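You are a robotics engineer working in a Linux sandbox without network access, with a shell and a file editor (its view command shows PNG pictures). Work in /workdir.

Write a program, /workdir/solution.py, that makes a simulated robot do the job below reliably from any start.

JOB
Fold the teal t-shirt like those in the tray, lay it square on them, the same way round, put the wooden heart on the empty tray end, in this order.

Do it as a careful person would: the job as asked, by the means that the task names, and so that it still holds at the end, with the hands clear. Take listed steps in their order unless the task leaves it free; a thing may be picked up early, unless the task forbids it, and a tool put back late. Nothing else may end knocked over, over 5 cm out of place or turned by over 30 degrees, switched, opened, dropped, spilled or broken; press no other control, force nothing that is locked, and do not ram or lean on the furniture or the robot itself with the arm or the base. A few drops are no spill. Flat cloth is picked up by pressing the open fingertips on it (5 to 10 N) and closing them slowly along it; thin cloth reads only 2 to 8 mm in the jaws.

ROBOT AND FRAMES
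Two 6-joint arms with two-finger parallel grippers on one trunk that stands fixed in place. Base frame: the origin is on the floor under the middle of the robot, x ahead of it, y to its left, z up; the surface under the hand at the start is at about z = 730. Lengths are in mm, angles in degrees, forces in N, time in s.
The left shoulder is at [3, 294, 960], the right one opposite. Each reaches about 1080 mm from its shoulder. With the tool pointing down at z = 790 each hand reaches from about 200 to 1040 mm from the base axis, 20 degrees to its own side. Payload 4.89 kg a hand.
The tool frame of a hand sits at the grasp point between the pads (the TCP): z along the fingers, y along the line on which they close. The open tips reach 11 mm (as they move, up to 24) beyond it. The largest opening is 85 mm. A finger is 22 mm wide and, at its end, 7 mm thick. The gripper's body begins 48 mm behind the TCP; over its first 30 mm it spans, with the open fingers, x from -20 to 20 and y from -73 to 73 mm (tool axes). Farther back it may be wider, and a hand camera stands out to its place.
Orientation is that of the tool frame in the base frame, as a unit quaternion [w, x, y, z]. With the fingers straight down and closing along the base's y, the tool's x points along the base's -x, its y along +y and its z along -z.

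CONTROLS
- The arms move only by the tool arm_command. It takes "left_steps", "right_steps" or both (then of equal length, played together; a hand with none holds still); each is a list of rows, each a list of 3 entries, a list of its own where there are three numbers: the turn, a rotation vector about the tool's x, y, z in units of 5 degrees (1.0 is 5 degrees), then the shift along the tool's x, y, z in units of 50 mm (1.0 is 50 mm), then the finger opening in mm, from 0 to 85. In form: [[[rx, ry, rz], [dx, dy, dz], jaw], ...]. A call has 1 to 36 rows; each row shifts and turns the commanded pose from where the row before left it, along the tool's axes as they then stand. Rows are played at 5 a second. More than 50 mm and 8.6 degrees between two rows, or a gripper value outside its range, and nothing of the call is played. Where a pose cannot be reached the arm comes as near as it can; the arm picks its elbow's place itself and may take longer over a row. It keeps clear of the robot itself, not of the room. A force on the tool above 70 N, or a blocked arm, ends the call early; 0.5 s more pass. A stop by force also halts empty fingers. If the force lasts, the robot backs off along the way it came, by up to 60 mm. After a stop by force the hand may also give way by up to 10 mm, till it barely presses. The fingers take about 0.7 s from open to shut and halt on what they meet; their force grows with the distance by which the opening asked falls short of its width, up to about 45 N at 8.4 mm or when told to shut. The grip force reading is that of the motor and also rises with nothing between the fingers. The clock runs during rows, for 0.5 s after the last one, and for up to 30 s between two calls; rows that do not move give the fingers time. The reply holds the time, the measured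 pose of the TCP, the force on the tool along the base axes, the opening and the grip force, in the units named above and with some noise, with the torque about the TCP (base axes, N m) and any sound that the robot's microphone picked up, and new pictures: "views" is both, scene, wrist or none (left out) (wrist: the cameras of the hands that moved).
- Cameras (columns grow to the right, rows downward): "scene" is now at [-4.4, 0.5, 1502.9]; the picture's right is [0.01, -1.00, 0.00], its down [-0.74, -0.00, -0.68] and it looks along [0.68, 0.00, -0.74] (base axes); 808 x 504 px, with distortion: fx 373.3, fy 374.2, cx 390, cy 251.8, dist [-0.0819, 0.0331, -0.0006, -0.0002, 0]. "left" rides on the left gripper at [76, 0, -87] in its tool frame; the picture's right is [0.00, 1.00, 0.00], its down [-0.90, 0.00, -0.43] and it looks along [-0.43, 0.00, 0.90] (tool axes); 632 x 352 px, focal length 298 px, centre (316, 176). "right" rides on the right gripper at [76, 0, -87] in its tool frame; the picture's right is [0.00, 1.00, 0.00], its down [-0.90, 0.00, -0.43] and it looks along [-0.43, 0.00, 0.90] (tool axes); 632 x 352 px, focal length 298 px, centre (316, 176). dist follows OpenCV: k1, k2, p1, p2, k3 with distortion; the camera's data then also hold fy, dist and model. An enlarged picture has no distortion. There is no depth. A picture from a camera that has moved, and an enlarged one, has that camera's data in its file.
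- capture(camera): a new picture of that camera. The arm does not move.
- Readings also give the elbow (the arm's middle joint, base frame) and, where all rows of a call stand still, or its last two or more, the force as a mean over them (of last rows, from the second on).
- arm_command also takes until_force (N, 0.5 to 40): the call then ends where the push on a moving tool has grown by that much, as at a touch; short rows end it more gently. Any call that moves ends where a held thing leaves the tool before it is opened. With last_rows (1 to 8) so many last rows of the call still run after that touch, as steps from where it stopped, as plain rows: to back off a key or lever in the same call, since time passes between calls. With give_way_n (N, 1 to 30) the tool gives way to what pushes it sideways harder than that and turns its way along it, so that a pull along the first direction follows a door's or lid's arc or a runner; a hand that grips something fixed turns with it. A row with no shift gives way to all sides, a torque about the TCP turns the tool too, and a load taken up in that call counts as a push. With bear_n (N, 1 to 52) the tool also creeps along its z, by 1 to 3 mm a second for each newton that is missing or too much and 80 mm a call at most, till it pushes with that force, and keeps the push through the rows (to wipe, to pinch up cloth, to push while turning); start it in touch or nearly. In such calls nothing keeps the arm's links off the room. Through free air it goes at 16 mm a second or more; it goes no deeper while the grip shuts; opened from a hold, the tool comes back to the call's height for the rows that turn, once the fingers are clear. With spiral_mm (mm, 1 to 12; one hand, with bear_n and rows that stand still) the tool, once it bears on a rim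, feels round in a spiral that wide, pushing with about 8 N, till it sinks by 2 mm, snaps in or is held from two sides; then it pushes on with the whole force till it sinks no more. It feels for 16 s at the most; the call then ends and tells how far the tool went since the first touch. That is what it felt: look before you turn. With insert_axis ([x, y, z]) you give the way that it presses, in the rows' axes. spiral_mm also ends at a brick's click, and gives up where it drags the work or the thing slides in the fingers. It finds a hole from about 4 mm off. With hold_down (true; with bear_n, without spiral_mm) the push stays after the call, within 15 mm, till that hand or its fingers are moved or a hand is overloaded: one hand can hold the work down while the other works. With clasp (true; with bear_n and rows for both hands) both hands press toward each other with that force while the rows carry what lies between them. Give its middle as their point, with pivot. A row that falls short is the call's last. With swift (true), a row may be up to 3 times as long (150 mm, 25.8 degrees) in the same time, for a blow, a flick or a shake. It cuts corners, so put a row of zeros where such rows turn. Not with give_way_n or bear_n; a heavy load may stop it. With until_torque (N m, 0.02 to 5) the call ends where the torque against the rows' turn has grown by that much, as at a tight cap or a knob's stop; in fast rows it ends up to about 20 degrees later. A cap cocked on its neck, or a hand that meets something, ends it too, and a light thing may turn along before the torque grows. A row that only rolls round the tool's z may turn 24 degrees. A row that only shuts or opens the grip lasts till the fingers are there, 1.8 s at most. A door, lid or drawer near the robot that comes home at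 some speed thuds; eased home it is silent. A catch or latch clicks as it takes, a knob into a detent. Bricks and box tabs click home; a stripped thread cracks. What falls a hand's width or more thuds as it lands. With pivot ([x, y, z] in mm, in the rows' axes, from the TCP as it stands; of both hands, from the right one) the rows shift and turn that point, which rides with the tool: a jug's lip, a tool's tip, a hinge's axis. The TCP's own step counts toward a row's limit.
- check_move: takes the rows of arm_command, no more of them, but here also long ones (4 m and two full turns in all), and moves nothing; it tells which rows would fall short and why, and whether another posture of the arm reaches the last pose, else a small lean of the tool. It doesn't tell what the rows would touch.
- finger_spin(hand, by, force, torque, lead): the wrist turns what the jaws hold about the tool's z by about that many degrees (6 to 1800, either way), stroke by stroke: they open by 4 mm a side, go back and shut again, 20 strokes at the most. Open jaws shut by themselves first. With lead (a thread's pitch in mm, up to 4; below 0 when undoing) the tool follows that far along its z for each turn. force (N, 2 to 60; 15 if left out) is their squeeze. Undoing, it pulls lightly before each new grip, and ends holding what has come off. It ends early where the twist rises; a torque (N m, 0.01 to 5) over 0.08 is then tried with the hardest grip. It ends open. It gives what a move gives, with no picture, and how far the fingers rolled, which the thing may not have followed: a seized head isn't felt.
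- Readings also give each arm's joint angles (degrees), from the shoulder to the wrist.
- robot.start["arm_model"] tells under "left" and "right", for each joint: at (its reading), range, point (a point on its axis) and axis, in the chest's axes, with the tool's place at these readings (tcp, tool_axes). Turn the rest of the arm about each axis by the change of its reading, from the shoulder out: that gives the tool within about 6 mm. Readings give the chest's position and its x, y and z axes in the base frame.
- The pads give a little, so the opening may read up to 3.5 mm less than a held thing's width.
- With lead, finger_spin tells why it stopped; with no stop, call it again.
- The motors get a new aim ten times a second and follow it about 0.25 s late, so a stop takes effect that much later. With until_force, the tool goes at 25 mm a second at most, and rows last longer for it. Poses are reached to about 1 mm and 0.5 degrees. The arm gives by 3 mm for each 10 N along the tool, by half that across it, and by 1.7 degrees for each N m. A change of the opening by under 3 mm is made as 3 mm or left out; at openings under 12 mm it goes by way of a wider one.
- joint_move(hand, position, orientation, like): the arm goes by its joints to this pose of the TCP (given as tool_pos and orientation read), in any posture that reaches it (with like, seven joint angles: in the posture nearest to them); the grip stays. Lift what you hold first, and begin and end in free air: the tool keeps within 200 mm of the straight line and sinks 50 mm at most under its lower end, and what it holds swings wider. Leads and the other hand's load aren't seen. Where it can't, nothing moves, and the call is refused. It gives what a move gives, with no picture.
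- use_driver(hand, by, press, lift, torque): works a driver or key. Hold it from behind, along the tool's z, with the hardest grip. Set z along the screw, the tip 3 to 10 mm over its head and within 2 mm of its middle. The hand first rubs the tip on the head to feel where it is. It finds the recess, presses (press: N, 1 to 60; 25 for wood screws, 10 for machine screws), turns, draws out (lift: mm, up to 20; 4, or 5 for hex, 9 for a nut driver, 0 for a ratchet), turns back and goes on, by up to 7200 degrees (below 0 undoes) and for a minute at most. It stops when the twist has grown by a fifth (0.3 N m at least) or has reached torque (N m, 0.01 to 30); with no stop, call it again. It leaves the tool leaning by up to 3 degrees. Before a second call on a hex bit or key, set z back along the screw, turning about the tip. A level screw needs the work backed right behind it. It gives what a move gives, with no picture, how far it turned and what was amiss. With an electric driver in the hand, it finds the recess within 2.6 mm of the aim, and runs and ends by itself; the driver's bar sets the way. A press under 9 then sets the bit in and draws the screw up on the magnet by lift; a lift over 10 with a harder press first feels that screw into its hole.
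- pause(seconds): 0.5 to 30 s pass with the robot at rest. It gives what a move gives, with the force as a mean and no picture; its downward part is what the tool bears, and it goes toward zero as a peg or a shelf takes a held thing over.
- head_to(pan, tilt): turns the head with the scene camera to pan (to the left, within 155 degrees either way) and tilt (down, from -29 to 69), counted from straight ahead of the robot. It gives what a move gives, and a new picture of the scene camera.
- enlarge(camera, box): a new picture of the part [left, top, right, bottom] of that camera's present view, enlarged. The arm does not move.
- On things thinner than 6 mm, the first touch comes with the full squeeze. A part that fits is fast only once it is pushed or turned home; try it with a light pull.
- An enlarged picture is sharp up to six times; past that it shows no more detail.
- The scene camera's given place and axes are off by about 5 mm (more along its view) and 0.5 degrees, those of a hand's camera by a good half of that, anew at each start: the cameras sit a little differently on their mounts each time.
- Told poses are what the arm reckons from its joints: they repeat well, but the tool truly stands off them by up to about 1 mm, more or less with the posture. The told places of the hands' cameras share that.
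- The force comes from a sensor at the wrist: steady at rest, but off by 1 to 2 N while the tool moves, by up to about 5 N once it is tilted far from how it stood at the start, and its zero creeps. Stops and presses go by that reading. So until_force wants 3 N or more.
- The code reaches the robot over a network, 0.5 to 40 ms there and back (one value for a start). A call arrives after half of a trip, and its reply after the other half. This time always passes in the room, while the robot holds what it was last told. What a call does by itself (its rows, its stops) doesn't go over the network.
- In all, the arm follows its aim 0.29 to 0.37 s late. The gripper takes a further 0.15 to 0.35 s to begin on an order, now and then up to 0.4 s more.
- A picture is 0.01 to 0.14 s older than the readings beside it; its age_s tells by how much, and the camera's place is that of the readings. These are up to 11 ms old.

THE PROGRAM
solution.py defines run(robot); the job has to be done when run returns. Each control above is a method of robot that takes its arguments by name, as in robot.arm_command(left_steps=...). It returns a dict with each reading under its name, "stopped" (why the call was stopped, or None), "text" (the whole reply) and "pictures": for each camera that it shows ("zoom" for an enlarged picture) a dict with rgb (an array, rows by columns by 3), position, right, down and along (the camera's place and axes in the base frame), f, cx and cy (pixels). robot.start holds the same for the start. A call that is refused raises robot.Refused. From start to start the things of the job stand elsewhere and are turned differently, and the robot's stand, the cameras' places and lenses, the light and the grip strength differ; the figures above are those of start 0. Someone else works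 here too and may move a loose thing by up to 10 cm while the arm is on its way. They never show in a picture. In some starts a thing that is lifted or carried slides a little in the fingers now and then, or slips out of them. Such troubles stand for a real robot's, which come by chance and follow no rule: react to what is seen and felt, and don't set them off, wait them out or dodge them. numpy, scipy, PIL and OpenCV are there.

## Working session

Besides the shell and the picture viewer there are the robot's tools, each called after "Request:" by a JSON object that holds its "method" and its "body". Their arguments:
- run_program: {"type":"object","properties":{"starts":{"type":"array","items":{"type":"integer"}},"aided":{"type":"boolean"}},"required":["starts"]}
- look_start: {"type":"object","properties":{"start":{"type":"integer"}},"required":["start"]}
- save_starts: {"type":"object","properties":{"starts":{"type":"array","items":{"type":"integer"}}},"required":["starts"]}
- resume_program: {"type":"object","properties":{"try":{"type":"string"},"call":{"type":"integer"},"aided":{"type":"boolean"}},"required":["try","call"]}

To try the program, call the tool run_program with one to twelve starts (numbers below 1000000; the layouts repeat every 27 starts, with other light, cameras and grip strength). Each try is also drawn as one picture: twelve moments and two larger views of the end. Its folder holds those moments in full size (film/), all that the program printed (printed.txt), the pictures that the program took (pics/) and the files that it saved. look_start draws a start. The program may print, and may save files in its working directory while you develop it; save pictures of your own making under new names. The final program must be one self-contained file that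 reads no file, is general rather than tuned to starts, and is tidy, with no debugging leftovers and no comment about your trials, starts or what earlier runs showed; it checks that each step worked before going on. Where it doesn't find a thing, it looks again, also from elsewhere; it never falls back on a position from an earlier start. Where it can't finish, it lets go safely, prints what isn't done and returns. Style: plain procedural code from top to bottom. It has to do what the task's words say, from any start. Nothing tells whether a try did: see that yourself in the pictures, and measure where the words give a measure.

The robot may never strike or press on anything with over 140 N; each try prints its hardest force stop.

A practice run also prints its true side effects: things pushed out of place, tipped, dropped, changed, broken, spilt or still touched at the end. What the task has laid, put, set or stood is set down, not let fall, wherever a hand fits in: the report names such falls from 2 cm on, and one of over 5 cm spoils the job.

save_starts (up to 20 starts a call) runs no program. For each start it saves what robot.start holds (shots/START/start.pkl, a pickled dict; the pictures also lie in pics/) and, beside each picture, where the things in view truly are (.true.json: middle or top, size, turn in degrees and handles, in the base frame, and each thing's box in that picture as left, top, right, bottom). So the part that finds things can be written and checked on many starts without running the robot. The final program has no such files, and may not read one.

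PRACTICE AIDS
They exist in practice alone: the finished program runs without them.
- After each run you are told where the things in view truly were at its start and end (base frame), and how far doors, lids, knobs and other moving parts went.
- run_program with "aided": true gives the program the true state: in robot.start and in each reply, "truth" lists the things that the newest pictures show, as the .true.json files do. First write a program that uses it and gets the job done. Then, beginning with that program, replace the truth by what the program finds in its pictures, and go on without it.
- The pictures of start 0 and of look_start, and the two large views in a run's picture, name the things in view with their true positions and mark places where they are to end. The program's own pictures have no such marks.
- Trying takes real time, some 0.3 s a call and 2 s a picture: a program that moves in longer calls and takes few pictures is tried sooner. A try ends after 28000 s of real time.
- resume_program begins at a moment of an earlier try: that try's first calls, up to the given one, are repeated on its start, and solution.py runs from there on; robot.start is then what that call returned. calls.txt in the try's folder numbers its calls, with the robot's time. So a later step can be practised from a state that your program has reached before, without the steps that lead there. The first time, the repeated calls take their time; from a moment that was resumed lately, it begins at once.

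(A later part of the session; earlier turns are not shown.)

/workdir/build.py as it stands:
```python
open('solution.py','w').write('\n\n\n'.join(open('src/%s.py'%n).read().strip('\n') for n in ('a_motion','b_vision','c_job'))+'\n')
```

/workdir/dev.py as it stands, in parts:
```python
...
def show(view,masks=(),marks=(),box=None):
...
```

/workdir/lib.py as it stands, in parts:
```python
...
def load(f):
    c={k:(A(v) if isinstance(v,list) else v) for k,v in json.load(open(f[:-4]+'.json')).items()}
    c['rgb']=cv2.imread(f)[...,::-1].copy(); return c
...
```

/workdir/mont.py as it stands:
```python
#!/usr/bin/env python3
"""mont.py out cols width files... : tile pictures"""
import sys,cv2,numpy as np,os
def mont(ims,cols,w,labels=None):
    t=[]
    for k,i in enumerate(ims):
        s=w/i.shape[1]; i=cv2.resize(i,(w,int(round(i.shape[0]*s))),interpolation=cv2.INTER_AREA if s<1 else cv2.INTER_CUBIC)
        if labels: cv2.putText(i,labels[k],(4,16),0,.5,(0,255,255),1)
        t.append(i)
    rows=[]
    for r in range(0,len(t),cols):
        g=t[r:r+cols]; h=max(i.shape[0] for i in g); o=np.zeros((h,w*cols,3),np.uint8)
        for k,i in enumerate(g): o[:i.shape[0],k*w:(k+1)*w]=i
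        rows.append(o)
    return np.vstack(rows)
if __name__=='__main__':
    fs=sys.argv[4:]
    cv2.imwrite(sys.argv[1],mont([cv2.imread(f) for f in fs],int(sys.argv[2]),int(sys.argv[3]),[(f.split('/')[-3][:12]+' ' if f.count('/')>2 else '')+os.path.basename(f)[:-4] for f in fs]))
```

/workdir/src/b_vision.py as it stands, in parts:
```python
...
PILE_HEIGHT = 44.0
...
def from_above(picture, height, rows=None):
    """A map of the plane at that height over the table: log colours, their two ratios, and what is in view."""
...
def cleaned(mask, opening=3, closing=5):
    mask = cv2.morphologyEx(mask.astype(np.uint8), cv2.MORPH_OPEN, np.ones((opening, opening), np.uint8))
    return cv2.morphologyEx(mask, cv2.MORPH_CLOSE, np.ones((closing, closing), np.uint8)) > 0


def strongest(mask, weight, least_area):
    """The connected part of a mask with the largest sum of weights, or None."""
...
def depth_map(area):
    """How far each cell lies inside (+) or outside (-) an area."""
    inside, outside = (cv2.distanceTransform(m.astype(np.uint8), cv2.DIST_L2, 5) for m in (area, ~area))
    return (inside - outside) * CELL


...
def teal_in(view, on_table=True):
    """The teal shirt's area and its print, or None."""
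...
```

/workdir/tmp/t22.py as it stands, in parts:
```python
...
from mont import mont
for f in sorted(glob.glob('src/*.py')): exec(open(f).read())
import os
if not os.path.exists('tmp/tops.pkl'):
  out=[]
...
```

View /workdir/tmp/m.png

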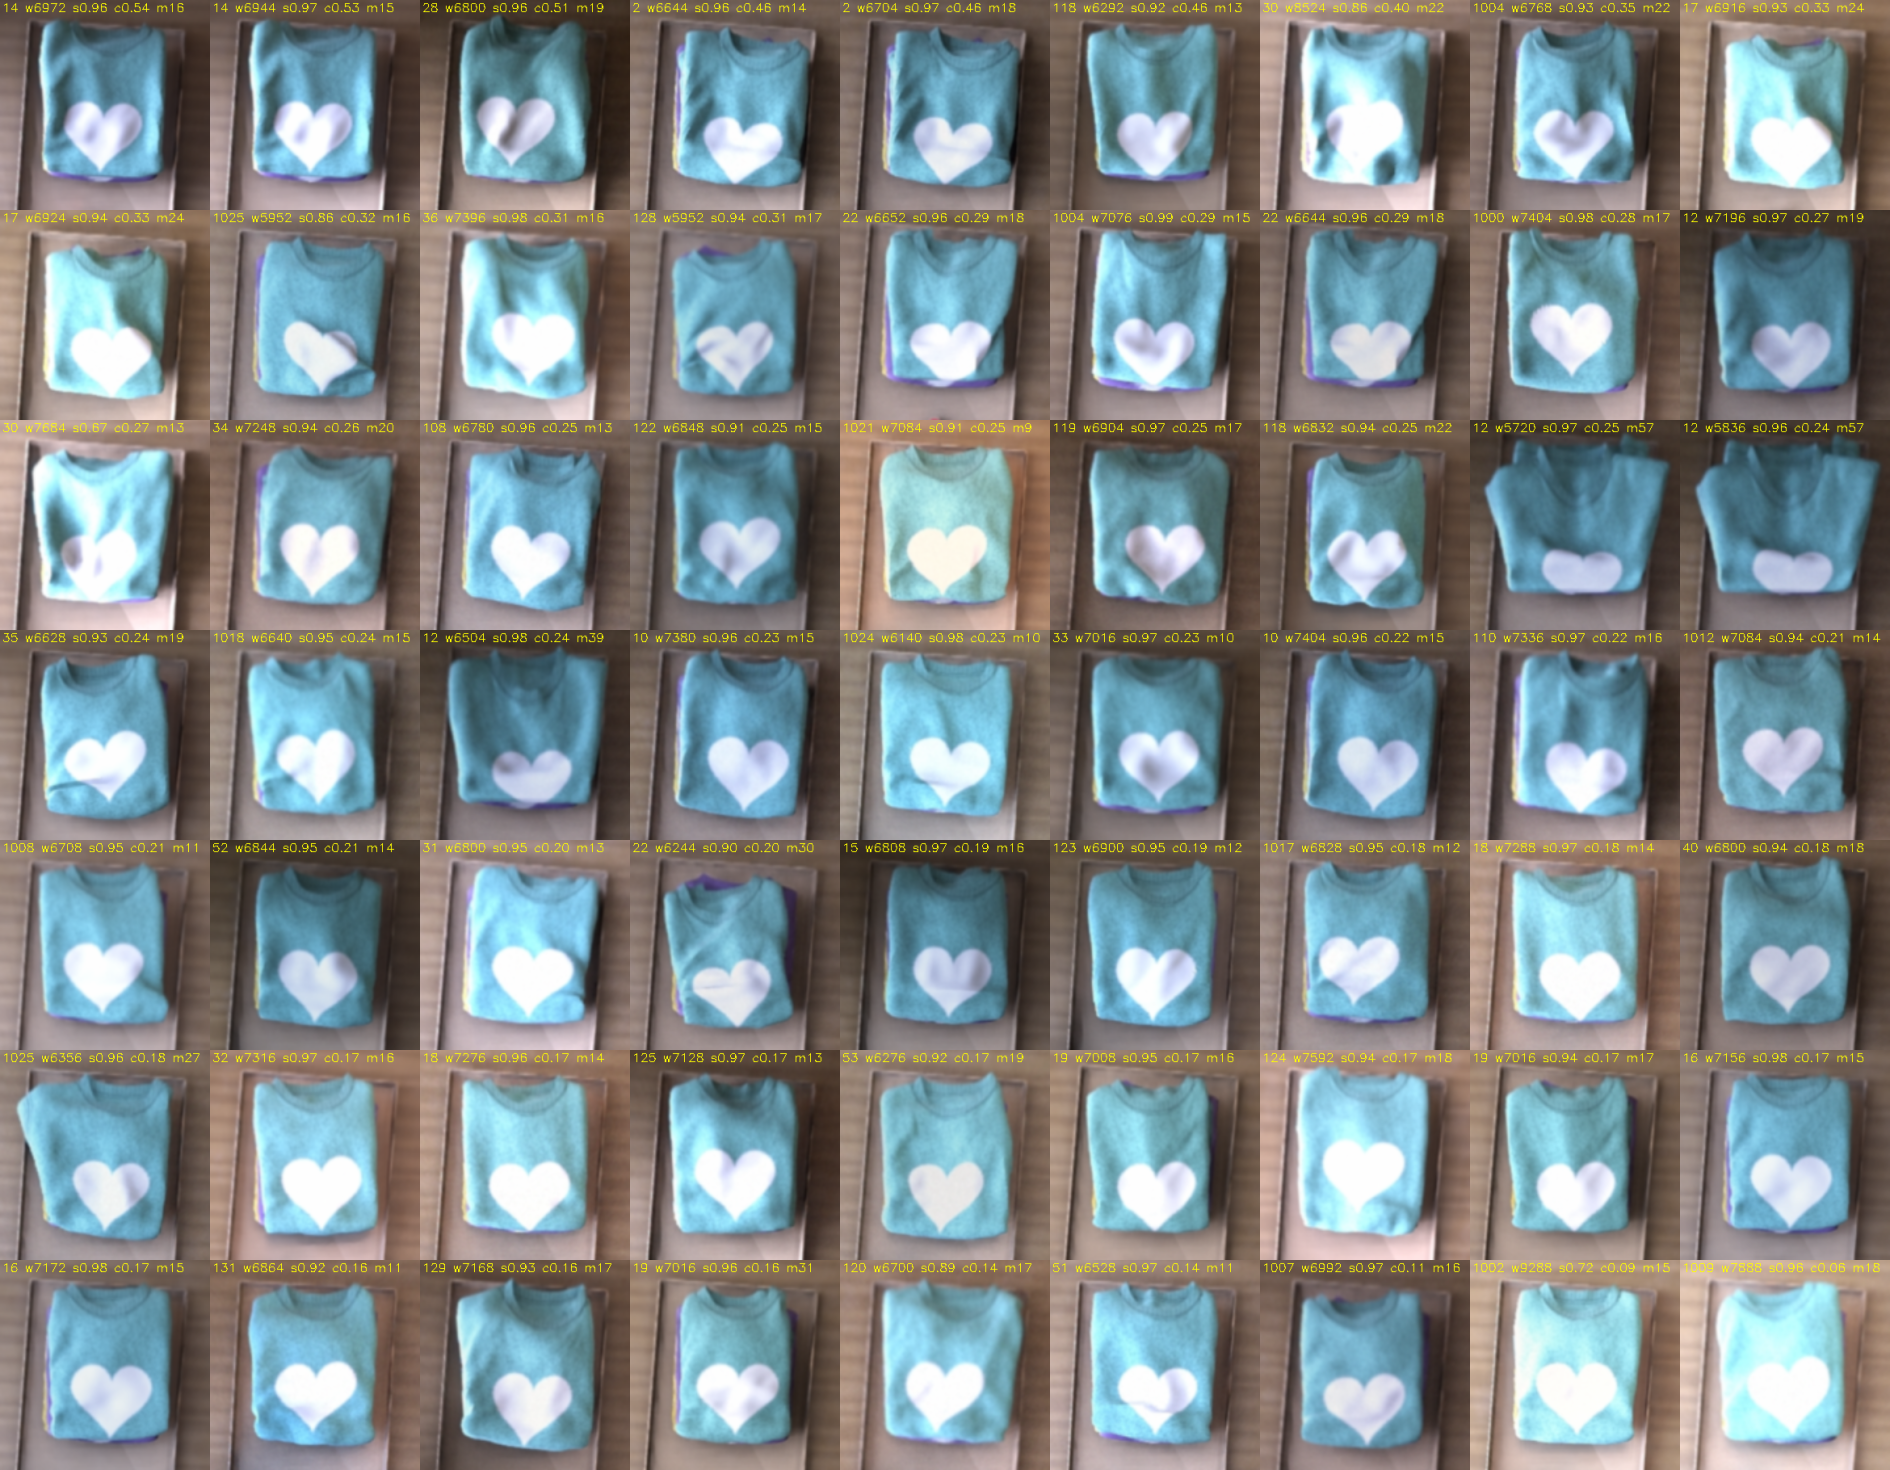

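```bash
cd /workdir; cat > tmp/t23.py <<'E'
import sys,glob,json,re,pickle; sys.path.insert(0,'/workdir')
from dev import *
from mont import mont
for f in sorted(glob.glob('src/*.py')): exec(open(f).read())
R=[]
for p,pile in pickle.load(open('tmp/tops.pkl','rb')):
    v=from_above(lib.load(p),PILE_HEIGHT+20); a,w=teal_in(v,False)
    red=np.exp(v['logs'][...,0])/np.exp(v['logs'][...,1]); lvl=(np.percentile(red[w],60)+np.median(red[a&~w]))/2
    w2=strongest(cleaned((red>lvl)&(depth_map(a)>2),3,1),w,0)
    s='%s w%d %d'%(p[14:].split('/')[0],w.sum()*4,w2.sum()*4)
    im=cv2.resize(show(v,(w2,),(),(*pile[0],150)),(260,260)).copy(); cv2.putText(im,s,(2,14),0,.6,(0,255,255),1); R.append((w2.sum(),im))
R.sort(key=lambda x:x[0]); cv2.imwrite('tmp/m.png',mont([x[1] for x in R[:27]+R[-9:]],9,210)); print([int(x[0]*4) for x in R])
E
python3 tmp/t23.py
```

```text
[5728, 5800, 6456, 6472, 6540, 6668, 6740, 6892, 6916, 6928, 6976, 6984, 6996, 7068, 7068, 7152, 7156, 7156, 7164, 7176, 7184, 7184, 7192, 7196, 7220, 7232, 7240, 7248, 7256, 7268, 7288, 7292, 7324, 7324, 7372, 7384, 7396, 7412, 7452, 7452, 7460, 7508, 7536, 7564, 7584, 7588, 7608, 7620, 7624, 7648, 7744, 7768, 7776, 7780, 7792, 7796, 7896, 7932, 8484, 8700, 9500, 9672, 9788]
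```

View /workdir/tmp/m.png

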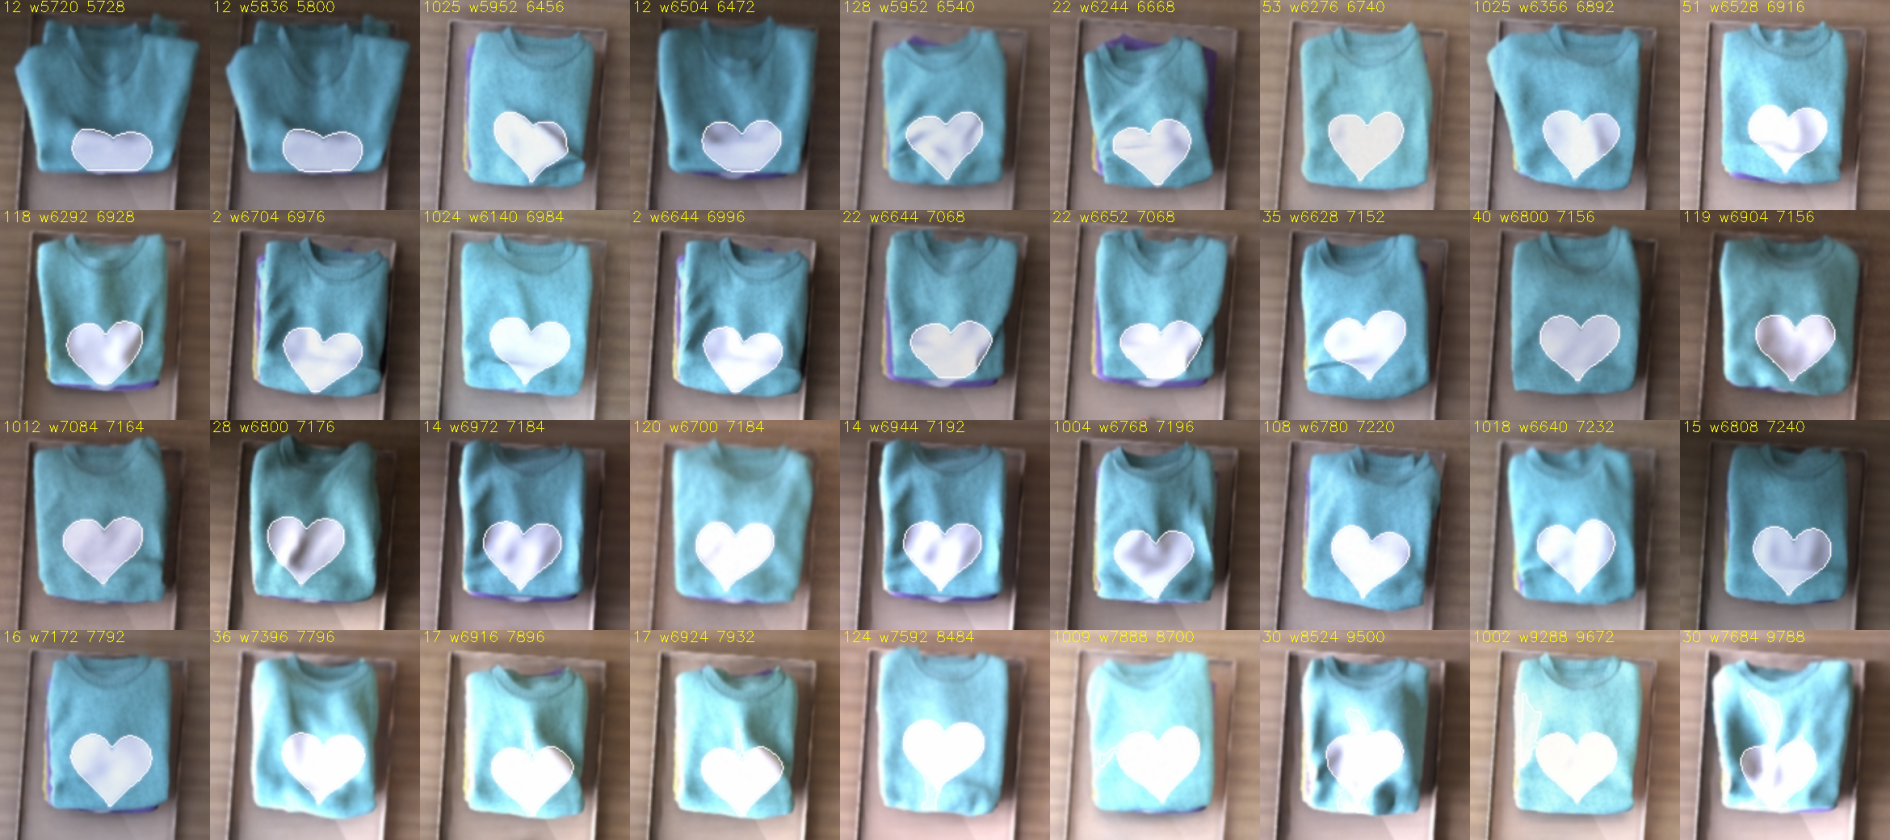

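```bash
cd /workdir && ls && cp solution.py tmp/solution_checked.py && python3 build.py && cmp solution.py tmp/solution_checked.py && echo same && wc solution.py && sed -n 1,420p solution.py
```

```text
__pycache__
build.py
dev.py
devextra.py
devsol.py
ed.py
ends.py
exp.py
lib.py
mont.py
pics
rows.py
runs
shots
solution.py
src
start0
stk.py
tmp
zooms.py
same
 1221  7597 57177 solution.py
"""Fold the teal t-shirt, lay it on the pile in the tray, put the wooden heart on the tray's empty end.

A hand's pose is [x, y, z, yaw, lean x, lean y]: the place of the closed fingertips, the turn about the
tool's axis (0: the jaws close along the base's y) and how far the wrist leans along x and y, in degrees.
"""
import itertools

import cv2
import numpy as np
from scipy.spatial.transform import Rotation

TABLE = 730.0
FINGER = 24.0
SIDE = {"left": 1, "right": -1}
OTHER = {"left": "right", "right": "left"}
SHOULDER = {"left": np.array([60.0, 420.0, 960.0]), "right": np.array([60.0, -420.0, 960.0])}
SHORTEST_REACH, LONGEST_REACH = 230.0, 795.0

reading = {}
jaws = {}
bench = {}


class Trouble(Exception):
    """A step did not work out."""


# ---------------------------------------------------------------- geometry

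def vec(*values):
    return np.array(values, float)


def unit(v):
    return v / max(np.linalg.norm(v), 1e-9)


def heading(degrees):
    return vec(np.cos(np.radians(degrees)), np.sin(np.radians(degrees)))


def bearing(v):
    return np.degrees(np.arctan2(v[1], v[0]))


def across(v):
    return vec(-v[1], v[0])


def wrap(degrees, period=360):
    return (degrees + period / 2) % period - period / 2


def pose(xy, height, yaw, lean=(0, 0)):
    return vec(xy[0], xy[1], TABLE + height, yaw, lean[0], lean[1])


def raised(p, by):
    return p + vec(0, 0, by, 0, 0, 0)


def shifted(p, by):
    return p + vec(by[0], by[1], 0, 0, 0, 0)


def leaned(p, by):
    return p + vec(0, 0, 0, 0, by[0], by[1])


def tool_axes(p):
    c, s = heading(p[3])
    upright = np.array([[-c, -s, 0], [-s, c, 0], [0, 0, -1]])
    return Rotation.from_rotvec([-p[5], p[4], 0], degrees=True).as_matrix() @ upright


def grasp_point(p):
    return p[:3] - FINGER * tool_axes(p)[:, 2]


# ---------------------------------------------------------------- the arms

def arm_shape(hand, p):
    """The arm at a pose: how far it is stretched, its azimuth, and balls (centres, radii) that fill it."""
    x, y, z = tool_axes(p).T
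    tcp, base = grasp_point(p), SHOULDER[hand]
    wrist = tcp - 242 * z
    span = wrist - base
    azimuth = bearing(span) + SIDE[hand] * np.degrees(np.arcsin(min(1, 134 / np.hypot(*span[:2]))))
    out = vec(*heading(azimuth), 0)
    normal = vec(-out[1], out[0], 0)
    inward, link = -SIDE[hand] * normal, unit(np.cross(z, normal))
    joint = wrist - 100 * link - 134 * inward
    stretch = np.linalg.norm(joint - base)
    rise = np.arctan2(joint[2] - base[2], (joint - base) @ out)
    rise += np.arccos(np.clip((425 ** 2 + stretch ** 2 - 392 ** 2) / (850 * stretch), -1, 1))
    elbow = base + 425 * (out * np.cos(rise) + vec(0, 0, np.sin(rise)))
    parts = [(base + 138 * inward, elbow + 138 * inward, 60), (elbow + 150 * inward, elbow, 62), (elbow, joint, 48),
             (joint - 20 * inward, joint + 134 * inward, 48), (wrist - 125 * link, wrist, 48),
             (wrist - 30 * z, tcp - 95 * z, 48), (tcp - 65 * z - 45 * y, tcp - 65 * z + 45 * y, 24),
             (tcp - 105 * z - 50 * x, tcp - 90 * z + 80 * x, 24), (tcp - 50 * z, tcp + 12 * z, 18)]
    centres = np.vstack([np.linspace(a, b, 7) for a, b, _ in parts])
    return stretch, azimuth, centres, np.repeat([radius for _, _, radius in parts], 7)


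def within_reach(hand, p, upright_pads=False):
    """The same pose, with the wrist leaning as far as the arm's reach demands."""
    home = unit(SHOULDER[hand][:2] - p[:2])
    if upright_pads:
        home = heading(p[3]) * np.sign(heading(p[3]) @ home)
    most = 30 if upright_pads else min(70, 42 + (p[2] - TABLE) / 8)
    for _ in range(35):
        stretch = arm_shape(hand, p)[0]
        better = leaned(p, 2 * home * ((stretch > LONGEST_REACH) * 1.0 - (stretch < SHORTEST_REACH)))
        if np.array_equal(better, p) or np.linalg.norm(better[4:]) > max(most, np.linalg.norm(p[4:])):
            break
        p = better
    return p


def reaches(hand, path):
    return max(arm_shape(hand, p)[0] for p in path) < LONGEST_REACH + 10


def arm_gap(left, right):
    _, _, a, a_radii = arm_shape("left", left)
    _, _, b, b_radii = arm_shape("right", right)
    return (np.linalg.norm(a[:, None] - b[None], axis=2) - a_radii[:, None] - b_radii[None]).min()


def half_turns(hand, path):
    """The path with those half turns of the hand that suit the last joint best, each with its cost."""
    twists = np.array([p[3] - arm_shape(hand, p)[1] for p in path])
    options = [(np.abs(twists + by).max(), by) for by in (-360, -180, 0, 180, 360)]
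    return [(0.05 * twist + 10 * max(0, twist - 155), [p + vec(0, 0, 0, by, 0, 0) for p in path])
            for twist, by in sorted(options)[:2]]


def plan_for_one(hand, track):
    """A hand's path along a track that begins with a pinch."""
    return half_turns(hand, [within_reach(hand, p, k == 0) for k, p in enumerate(track)])[0][1]


def plan_for_two(left, right):
    """Both hands' paths along tracks that begin with a pinch, and a score; above 0 the arms can do it."""
    best = -np.inf, None
    for spread in (0, 13, 19):
        options = []
        for hand, track, beside in (("left", left, right), ("right", right, left)):
            away = [heading(p[3]) * np.sign(heading(p[3]) @ (p - q)[:2]) for p, q in zip(track, beside)]
            path = [within_reach(hand, leaned(p, (spread if k else min(spread, 13)) * away[k]), k == 0)
                    for k, p in enumerate(track)]
            cost = 0.3 * np.linalg.norm(path[0][4:]) + 500 * (not reaches(hand, path))
            options.append([(cost + extra, turned) for extra, turned in half_turns(hand, path)])
        for (cost_a, a), (cost_b, b) in itertools.product(*options):
            score = min(45, *map(arm_gap, a, b)) + 20 - cost_a - cost_b
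            if score > best[0]:
                best = score, {"left": a, "right": b}
    return best


def note(reply):
    reading.update(reply)
    return reply


def pose_of(hand):
    w, x, y, z = reading[hand + "_orientation"]
    axes = Rotation.from_quat([x, y, z, w]).as_matrix()
    lean = -unit(axes[:2, 2]) * np.degrees(np.arccos(np.clip(-axes[2, 2], -1, 1)))
    upright = Rotation.from_rotvec([lean[1], -lean[0], 0], degrees=True).as_matrix() @ axes
    p = vec(*(reading[hand + "_tool_pos"] + FINGER * axes[:, 2]), bearing(upright[:2, 1]) - 90, *lean)
    azimuth = arm_shape(hand, p)[1]
    p[3] = azimuth + wrap(p[3] - azimuth)
    return p


def row(before, after, jaw):
    axes = tool_axes(before)
    turn = Rotation.from_matrix(axes.T @ tool_axes(after)).as_rotvec(degrees=True)
    shift = axes.T @ (grasp_point(after) - grasp_point(before))
    return [(turn / 5).tolist(), (shift / 50).tolist(), float(jaw)]


def go(robot, paths, step=45, swift=False, views="none", **options):
    """Move the hands together through their lists of poses, and check that they arrive."""
    step, turn = (110, 18) if swift else (step, 7.5)
    paths = {hand: [pose_of(hand)] + [within_reach(hand, p) for p in path] for hand, path in paths.items()}
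    rows = {hand: [] for hand in paths}
    for legs in zip(*[zip(path, path[1:]) for path in paths.values()]):
        count = max(max(np.linalg.norm((b - a)[:3]) / step, np.linalg.norm((b - a)[3:]) / turn) for a, b in legs)
        for hand, (a, b) in zip(paths, legs):
            poses = np.linspace(a, b, int(count) + 2)
            rows[hand] += [row(p, q, jaws[hand]) for p, q in zip(poses, poses[1:])]
    total = len(next(iter(rows.values())))
    for first in range(0, total, 36):
        steps = {hand + "_steps": rows[hand][first:first + 36] for hand in paths}
        reply = note(robot.arm_command(**steps, swift=swift, views=views if first + 36 >= total else "none", **options))
        if reply["stopped"] and "until_force" in options:
            return reply
        if reply["stopped"]:
            raise Trouble("a move was stopped: " + str(reply["stopped"]))
    for hand, path in paths.items():
        if np.linalg.norm(pose_of(hand)[:3] - path[-1][:3]) > 20:
            raise Trouble(f"the {hand} hand did not get where it was sent")
    return reply


def set_jaws(robot, hands, opening):
    jaws.update({hand: opening for hand in hands})
    steps = {hand + "_steps": [[[0, 0, 0], [0, 0, 0], opening]] for hand in hands}
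    return note(robot.arm_command(**steps, views="none"))


def holds(hand):
    return reading[hand + "_gripper_width"] > 1.0


def travel(robot, goals):
    """Take hands through free air to their goals, one after the other if they would come close on the way."""
    def gap(order):
        here, least = {hand: pose_of(hand) for hand in SIDE}, 30
        for hands in order:
            there = {**here, **{hand: goals[hand] for hand in hands}}
            least = min(least, *map(arm_gap, *(np.linspace(here[hand], there[hand], 9)[1:-1] for hand in SIDE)))
            here = there
        return least

    one_by_one = [[[hand] for hand in order] for order in itertools.permutations(goals)]
    for hands in max([[list(goals)]] + one_by_one, key=gap):
        go(robot, {hand: [goals[hand]] for hand in hands}, swift=True)


def park(robot, hands=("left", "right")):
    """Lift the hands and take them out of the head camera's view of the table."""
    aside = {"left": max(500, bench.get("right", -500) + 850), "right": -500}
    goals = {hand: pose((330, aside[hand]), 320, 0) for hand in hands}
    low = {hand: pose_of(hand) for hand in hands if pose_of(hand)[2] < TABLE + 100}
    try:
        if low:
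            go(robot, {hand: [raised(p, TABLE + 130 - p[2])] for hand, p in low.items()}, swift=True)
        travel(robot, goals)
    except Trouble:
        for hand in sorted(hands, key=lambda hand: -SIDE[hand] * pose_of(hand)[1]):
            note(robot.joint_move(hand=hand, position=grasp_point(goals[hand]).tolist(), orientation=[0, 0, 1, 0],
                                  like=list(robot.start[hand + "_joint angles"])))


def release(robot, hands, opening=26, inward=0):
    """Open the jaws, draw the fingers off along their length and toward each other, and park the hands."""
    set_jaws(robot, hands, opening)
    poses = {hand: pose_of(hand) for hand in hands}
    between = np.mean([p[:2] for p in poses.values()], 0)
    clear = {hand: shifted(p, inward * unit(between - p[:2])) - vec(*(55 * tool_axes(p)[:, 2]), 0, 0, 0)
             for hand, p in poses.items()}
    try:
        go(robot, {hand: [p] for hand, p in clear.items()})
    finally:
        park(robot, hands)


# ---------------------------------------------------------------- pictures

CELL = 2.0
MAP_CORNER = vec(1300, 1150)
MAP_SHAPE = (580, 950)
FREE_ROWS = 195
TRAY_SIZE = vec(380, 250)
RIM_HEIGHT = 16.0
PILE_HEIGHT = 44.0
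EMPTY_END = 120.0


def to_table(cells):
    return MAP_CORNER - CELL * np.asarray(cells, float)


def to_cells(xy):
    return (MAP_CORNER - np.asarray(xy)) / CELL


def points_of(mask):
    return to_table(np.argwhere(mask))


def project(picture, points):
    d = np.asarray(points, float) - picture["position"]
    depth = np.maximum(d @ picture["along"], 1e-3)
    x, y = d @ picture["right"] / depth, d @ picture["down"] / depth
    if picture.get("dist") is not None:
        k1, k2, p1, p2, k3 = picture["dist"]
        r2 = np.minimum(x * x + y * y, 4)
        gain = 1 + k1 * r2 + k2 * r2 ** 2 + k3 * r2 ** 3
        x, y = x * gain + 2 * p1 * x * y + p2 * (r2 + 2 * x * x), y * gain + p1 * (r2 + 2 * y * y) + 2 * p2 * x * y
    return np.stack([picture["f"] * x + picture["cx"], picture.get("fy", picture["f"]) * y + picture["cy"]], -1)


def from_above(picture, height, rows=None):
    """A map of the plane at that height over the table: log colours, their two ratios, and what is in view."""
    xy = to_table(np.moveaxis(np.indices(MAP_SHAPE), 0, -1))
    pixels = project(picture, np.dstack([xy, np.full(MAP_SHAPE, TABLE + height)])).astype(np.float32)
    image = cv2.GaussianBlur(picture["rgb"][:rows].astype(np.float32), (0, 0), 0.8)
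    seen = (pixels >= 0).all(2) & (pixels[..., 0] <= image.shape[1] - 1) & (pixels[..., 1] <= image.shape[0] - 1)
    logs = np.log(cv2.remap(image, pixels[..., 0], pixels[..., 1], cv2.INTER_LINEAR) * seen[..., None] + 4)
    return {"logs": logs, "green": logs[..., 1] - logs[..., 0], "blue": logs[..., 2] - logs[..., 1], "seen": seen}


def cleaned(mask, opening=3, closing=5):
    mask = cv2.morphologyEx(mask.astype(np.uint8), cv2.MORPH_OPEN, np.ones((opening, opening), np.uint8))
    return cv2.morphologyEx(mask, cv2.MORPH_CLOSE, np.ones((closing, closing), np.uint8)) > 0


def strongest(mask, weight, least_area):
    """The connected part of a mask with the largest sum of weights, or None."""
    count, labels, stats, _ = cv2.connectedComponentsWithStats(mask.astype(np.uint8))
    sums = np.bincount(labels.ravel(), np.maximum(weight, 0).ravel(), count)
    sums[0] = 0
    sums[stats[:, cv2.CC_STAT_AREA] * CELL ** 2 < least_area] = 0
    return labels == sums.argmax() if sums.max() > 0 else None


def contour_of(mask):
    contours, _ = cv2.findContours(mask.astype(np.uint8), cv2.RETR_EXTERNAL, cv2.CHAIN_APPROX_NONE)
    return max(contours, key=len)


def filled(contour):
    return cv2.drawContours(np.zeros(MAP_SHAPE, np.uint8), [contour], -1, 1, cv2.FILLED) > 0


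def depth_map(area):
    """How far each cell lies inside (+) or outside (-) an area."""
    inside, outside = (cv2.distanceTransform(m.astype(np.uint8), cv2.DIST_L2, 5) for m in (area, ~area))
    return (inside - outside) * CELL


def with_print(view, cloth, on_table):
    """A garment's whole area, and the white print on it; at the outline it must be paler than the table too."""
    palest = view["logs"].min(2)
    paler = palest - np.median(palest[cloth])
    hull = filled(cv2.convexHull(cv2.findNonZero(cloth.astype(np.uint8))))
    around = ~hull & (depth_map(hull) > -30)
    at_outline = max(0.33, np.percentile(paler[around], 95) + 0.08) if on_table else 0.33
    pale = paler > np.where(filled(contour_of(cloth)), 0.22, at_outline)
    white = strongest(cleaned(pale & ~cloth & hull), paler, 150)
    white = np.zeros_like(cloth) if white is None else white
    return filled(contour_of(cleaned(cloth | white))), white


def teal_cells(view, glare):
    """The teal cells; as glare makes the arms' blue caps look teal too, it counts as the colour that borders it."""
    cool = view["green"] > 0.1
    teal = cool & (view["blue"] < 0.6 * view["green"] + 0.03)
    count, patches = cv2.connectedComponents(glare.astype(np.uint8))
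    borders = cv2.dilate(patches.astype(np.float32), np.ones((9, 9), np.uint8)).astype(int) * ~glare
    on_cap = np.bincount(borders.ravel(), (cool - 2.0 * teal).ravel(), count) > 0
    return cleaned(teal & ~(glare & on_cap[patches]))


def teal_in(view, on_table=True):
    """The teal shirt's area and its print, or None."""
    green, blue = view["green"], view["blue"]
    glare = view["logs"][..., 2] > np.log(250)
    teal, weight = teal_cells(view, glare), (green - blue - 0.1) * ~glare
    cloth = strongest(teal, weight, 1200)
    if cloth is None:
        return None
    alike = np.hypot(green - np.median(green[cloth]), blue - np.median(blue[cloth])) < 0.1
    beyond_print = strongest(cleaned(teal & alike & ~cloth & (depth_map(cloth) > -130)), weight, 600)
    return with_print(view, cloth if beyond_print is None else cloth | beyond_print, on_table)


def standing_out(score, seed):
    """The part round a seed whose score is nearer to the seed's than to that of its surroundings."""
    distance = -depth_map(seed)
    level = (np.median(score[seed]) + np.median(score[(distance > 25) & (distance < 70)])) / 2
    return strongest(cleaned((score > level) & (distance < 100)), seed, 0)


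def purple_in(view):
    """The area of the pile's top shirt and its print, or None."""
    green, blue = view["green"], view["blue"]
    seed = strongest(cleaned((blue - green > 0.4) & (blue > 0.1)), blue - green - 0.4, 6000)
    return None if seed is None else with_print(view, standing_out(blue - green, seed), False)


def heart_in(view, room):
    """The wooden heart's area, or None."""
    green, blue = view["green"], view["blue"]
    seed = strongest(cleaned((green < -0.55) & (blue - green > 0.5) & room), blue - green - 0.5, 500)
    return None if seed is None else standing_out(-green, seed)


def rectangle(mask, along):
    """The middle, long axis (nearest to `along`), length and width of the rectangle that fits an area best."""
    points = points_of(mask)
    best = None
    for angle in np.arange(-35, 35.1, 1.0):
        axis = heading(bearing(along) + angle)
        low, high = np.percentile(points @ np.stack([axis, across(axis)], 1), [3, 97], axis=0)
        size = (high - low) / 0.94
        if best is None or size.prod() < best[2] * best[3]:
            best = ((low + high) / 2 @ np.stack([axis, across(axis)]), axis, *size)
    return best


def sample(image, xy):
    cells = np.clip(to_cells(xy).round().astype(int), 0, np.array(MAP_SHAPE) - 1)
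    return image[cells[..., 0], cells[..., 1]]


def first_step(strip):
    """The first row at which the brightness changes sharply all along a strip of the map."""
    steps = np.abs(np.nan_to_num(np.ma.median(strip[4:] - strip[:-4], axis=1).filled(0)))
    first = np.argmax(steps > 0.5 * steps.max())
    return first + steps[first:first + 5].argmax() + 2


def table_edges(view, shirt, pile):
    """The x of the table's near edge and the y of its right edge."""
    bright = np.ma.array(view["logs"].mean(2), mask=~view["seen"])
```

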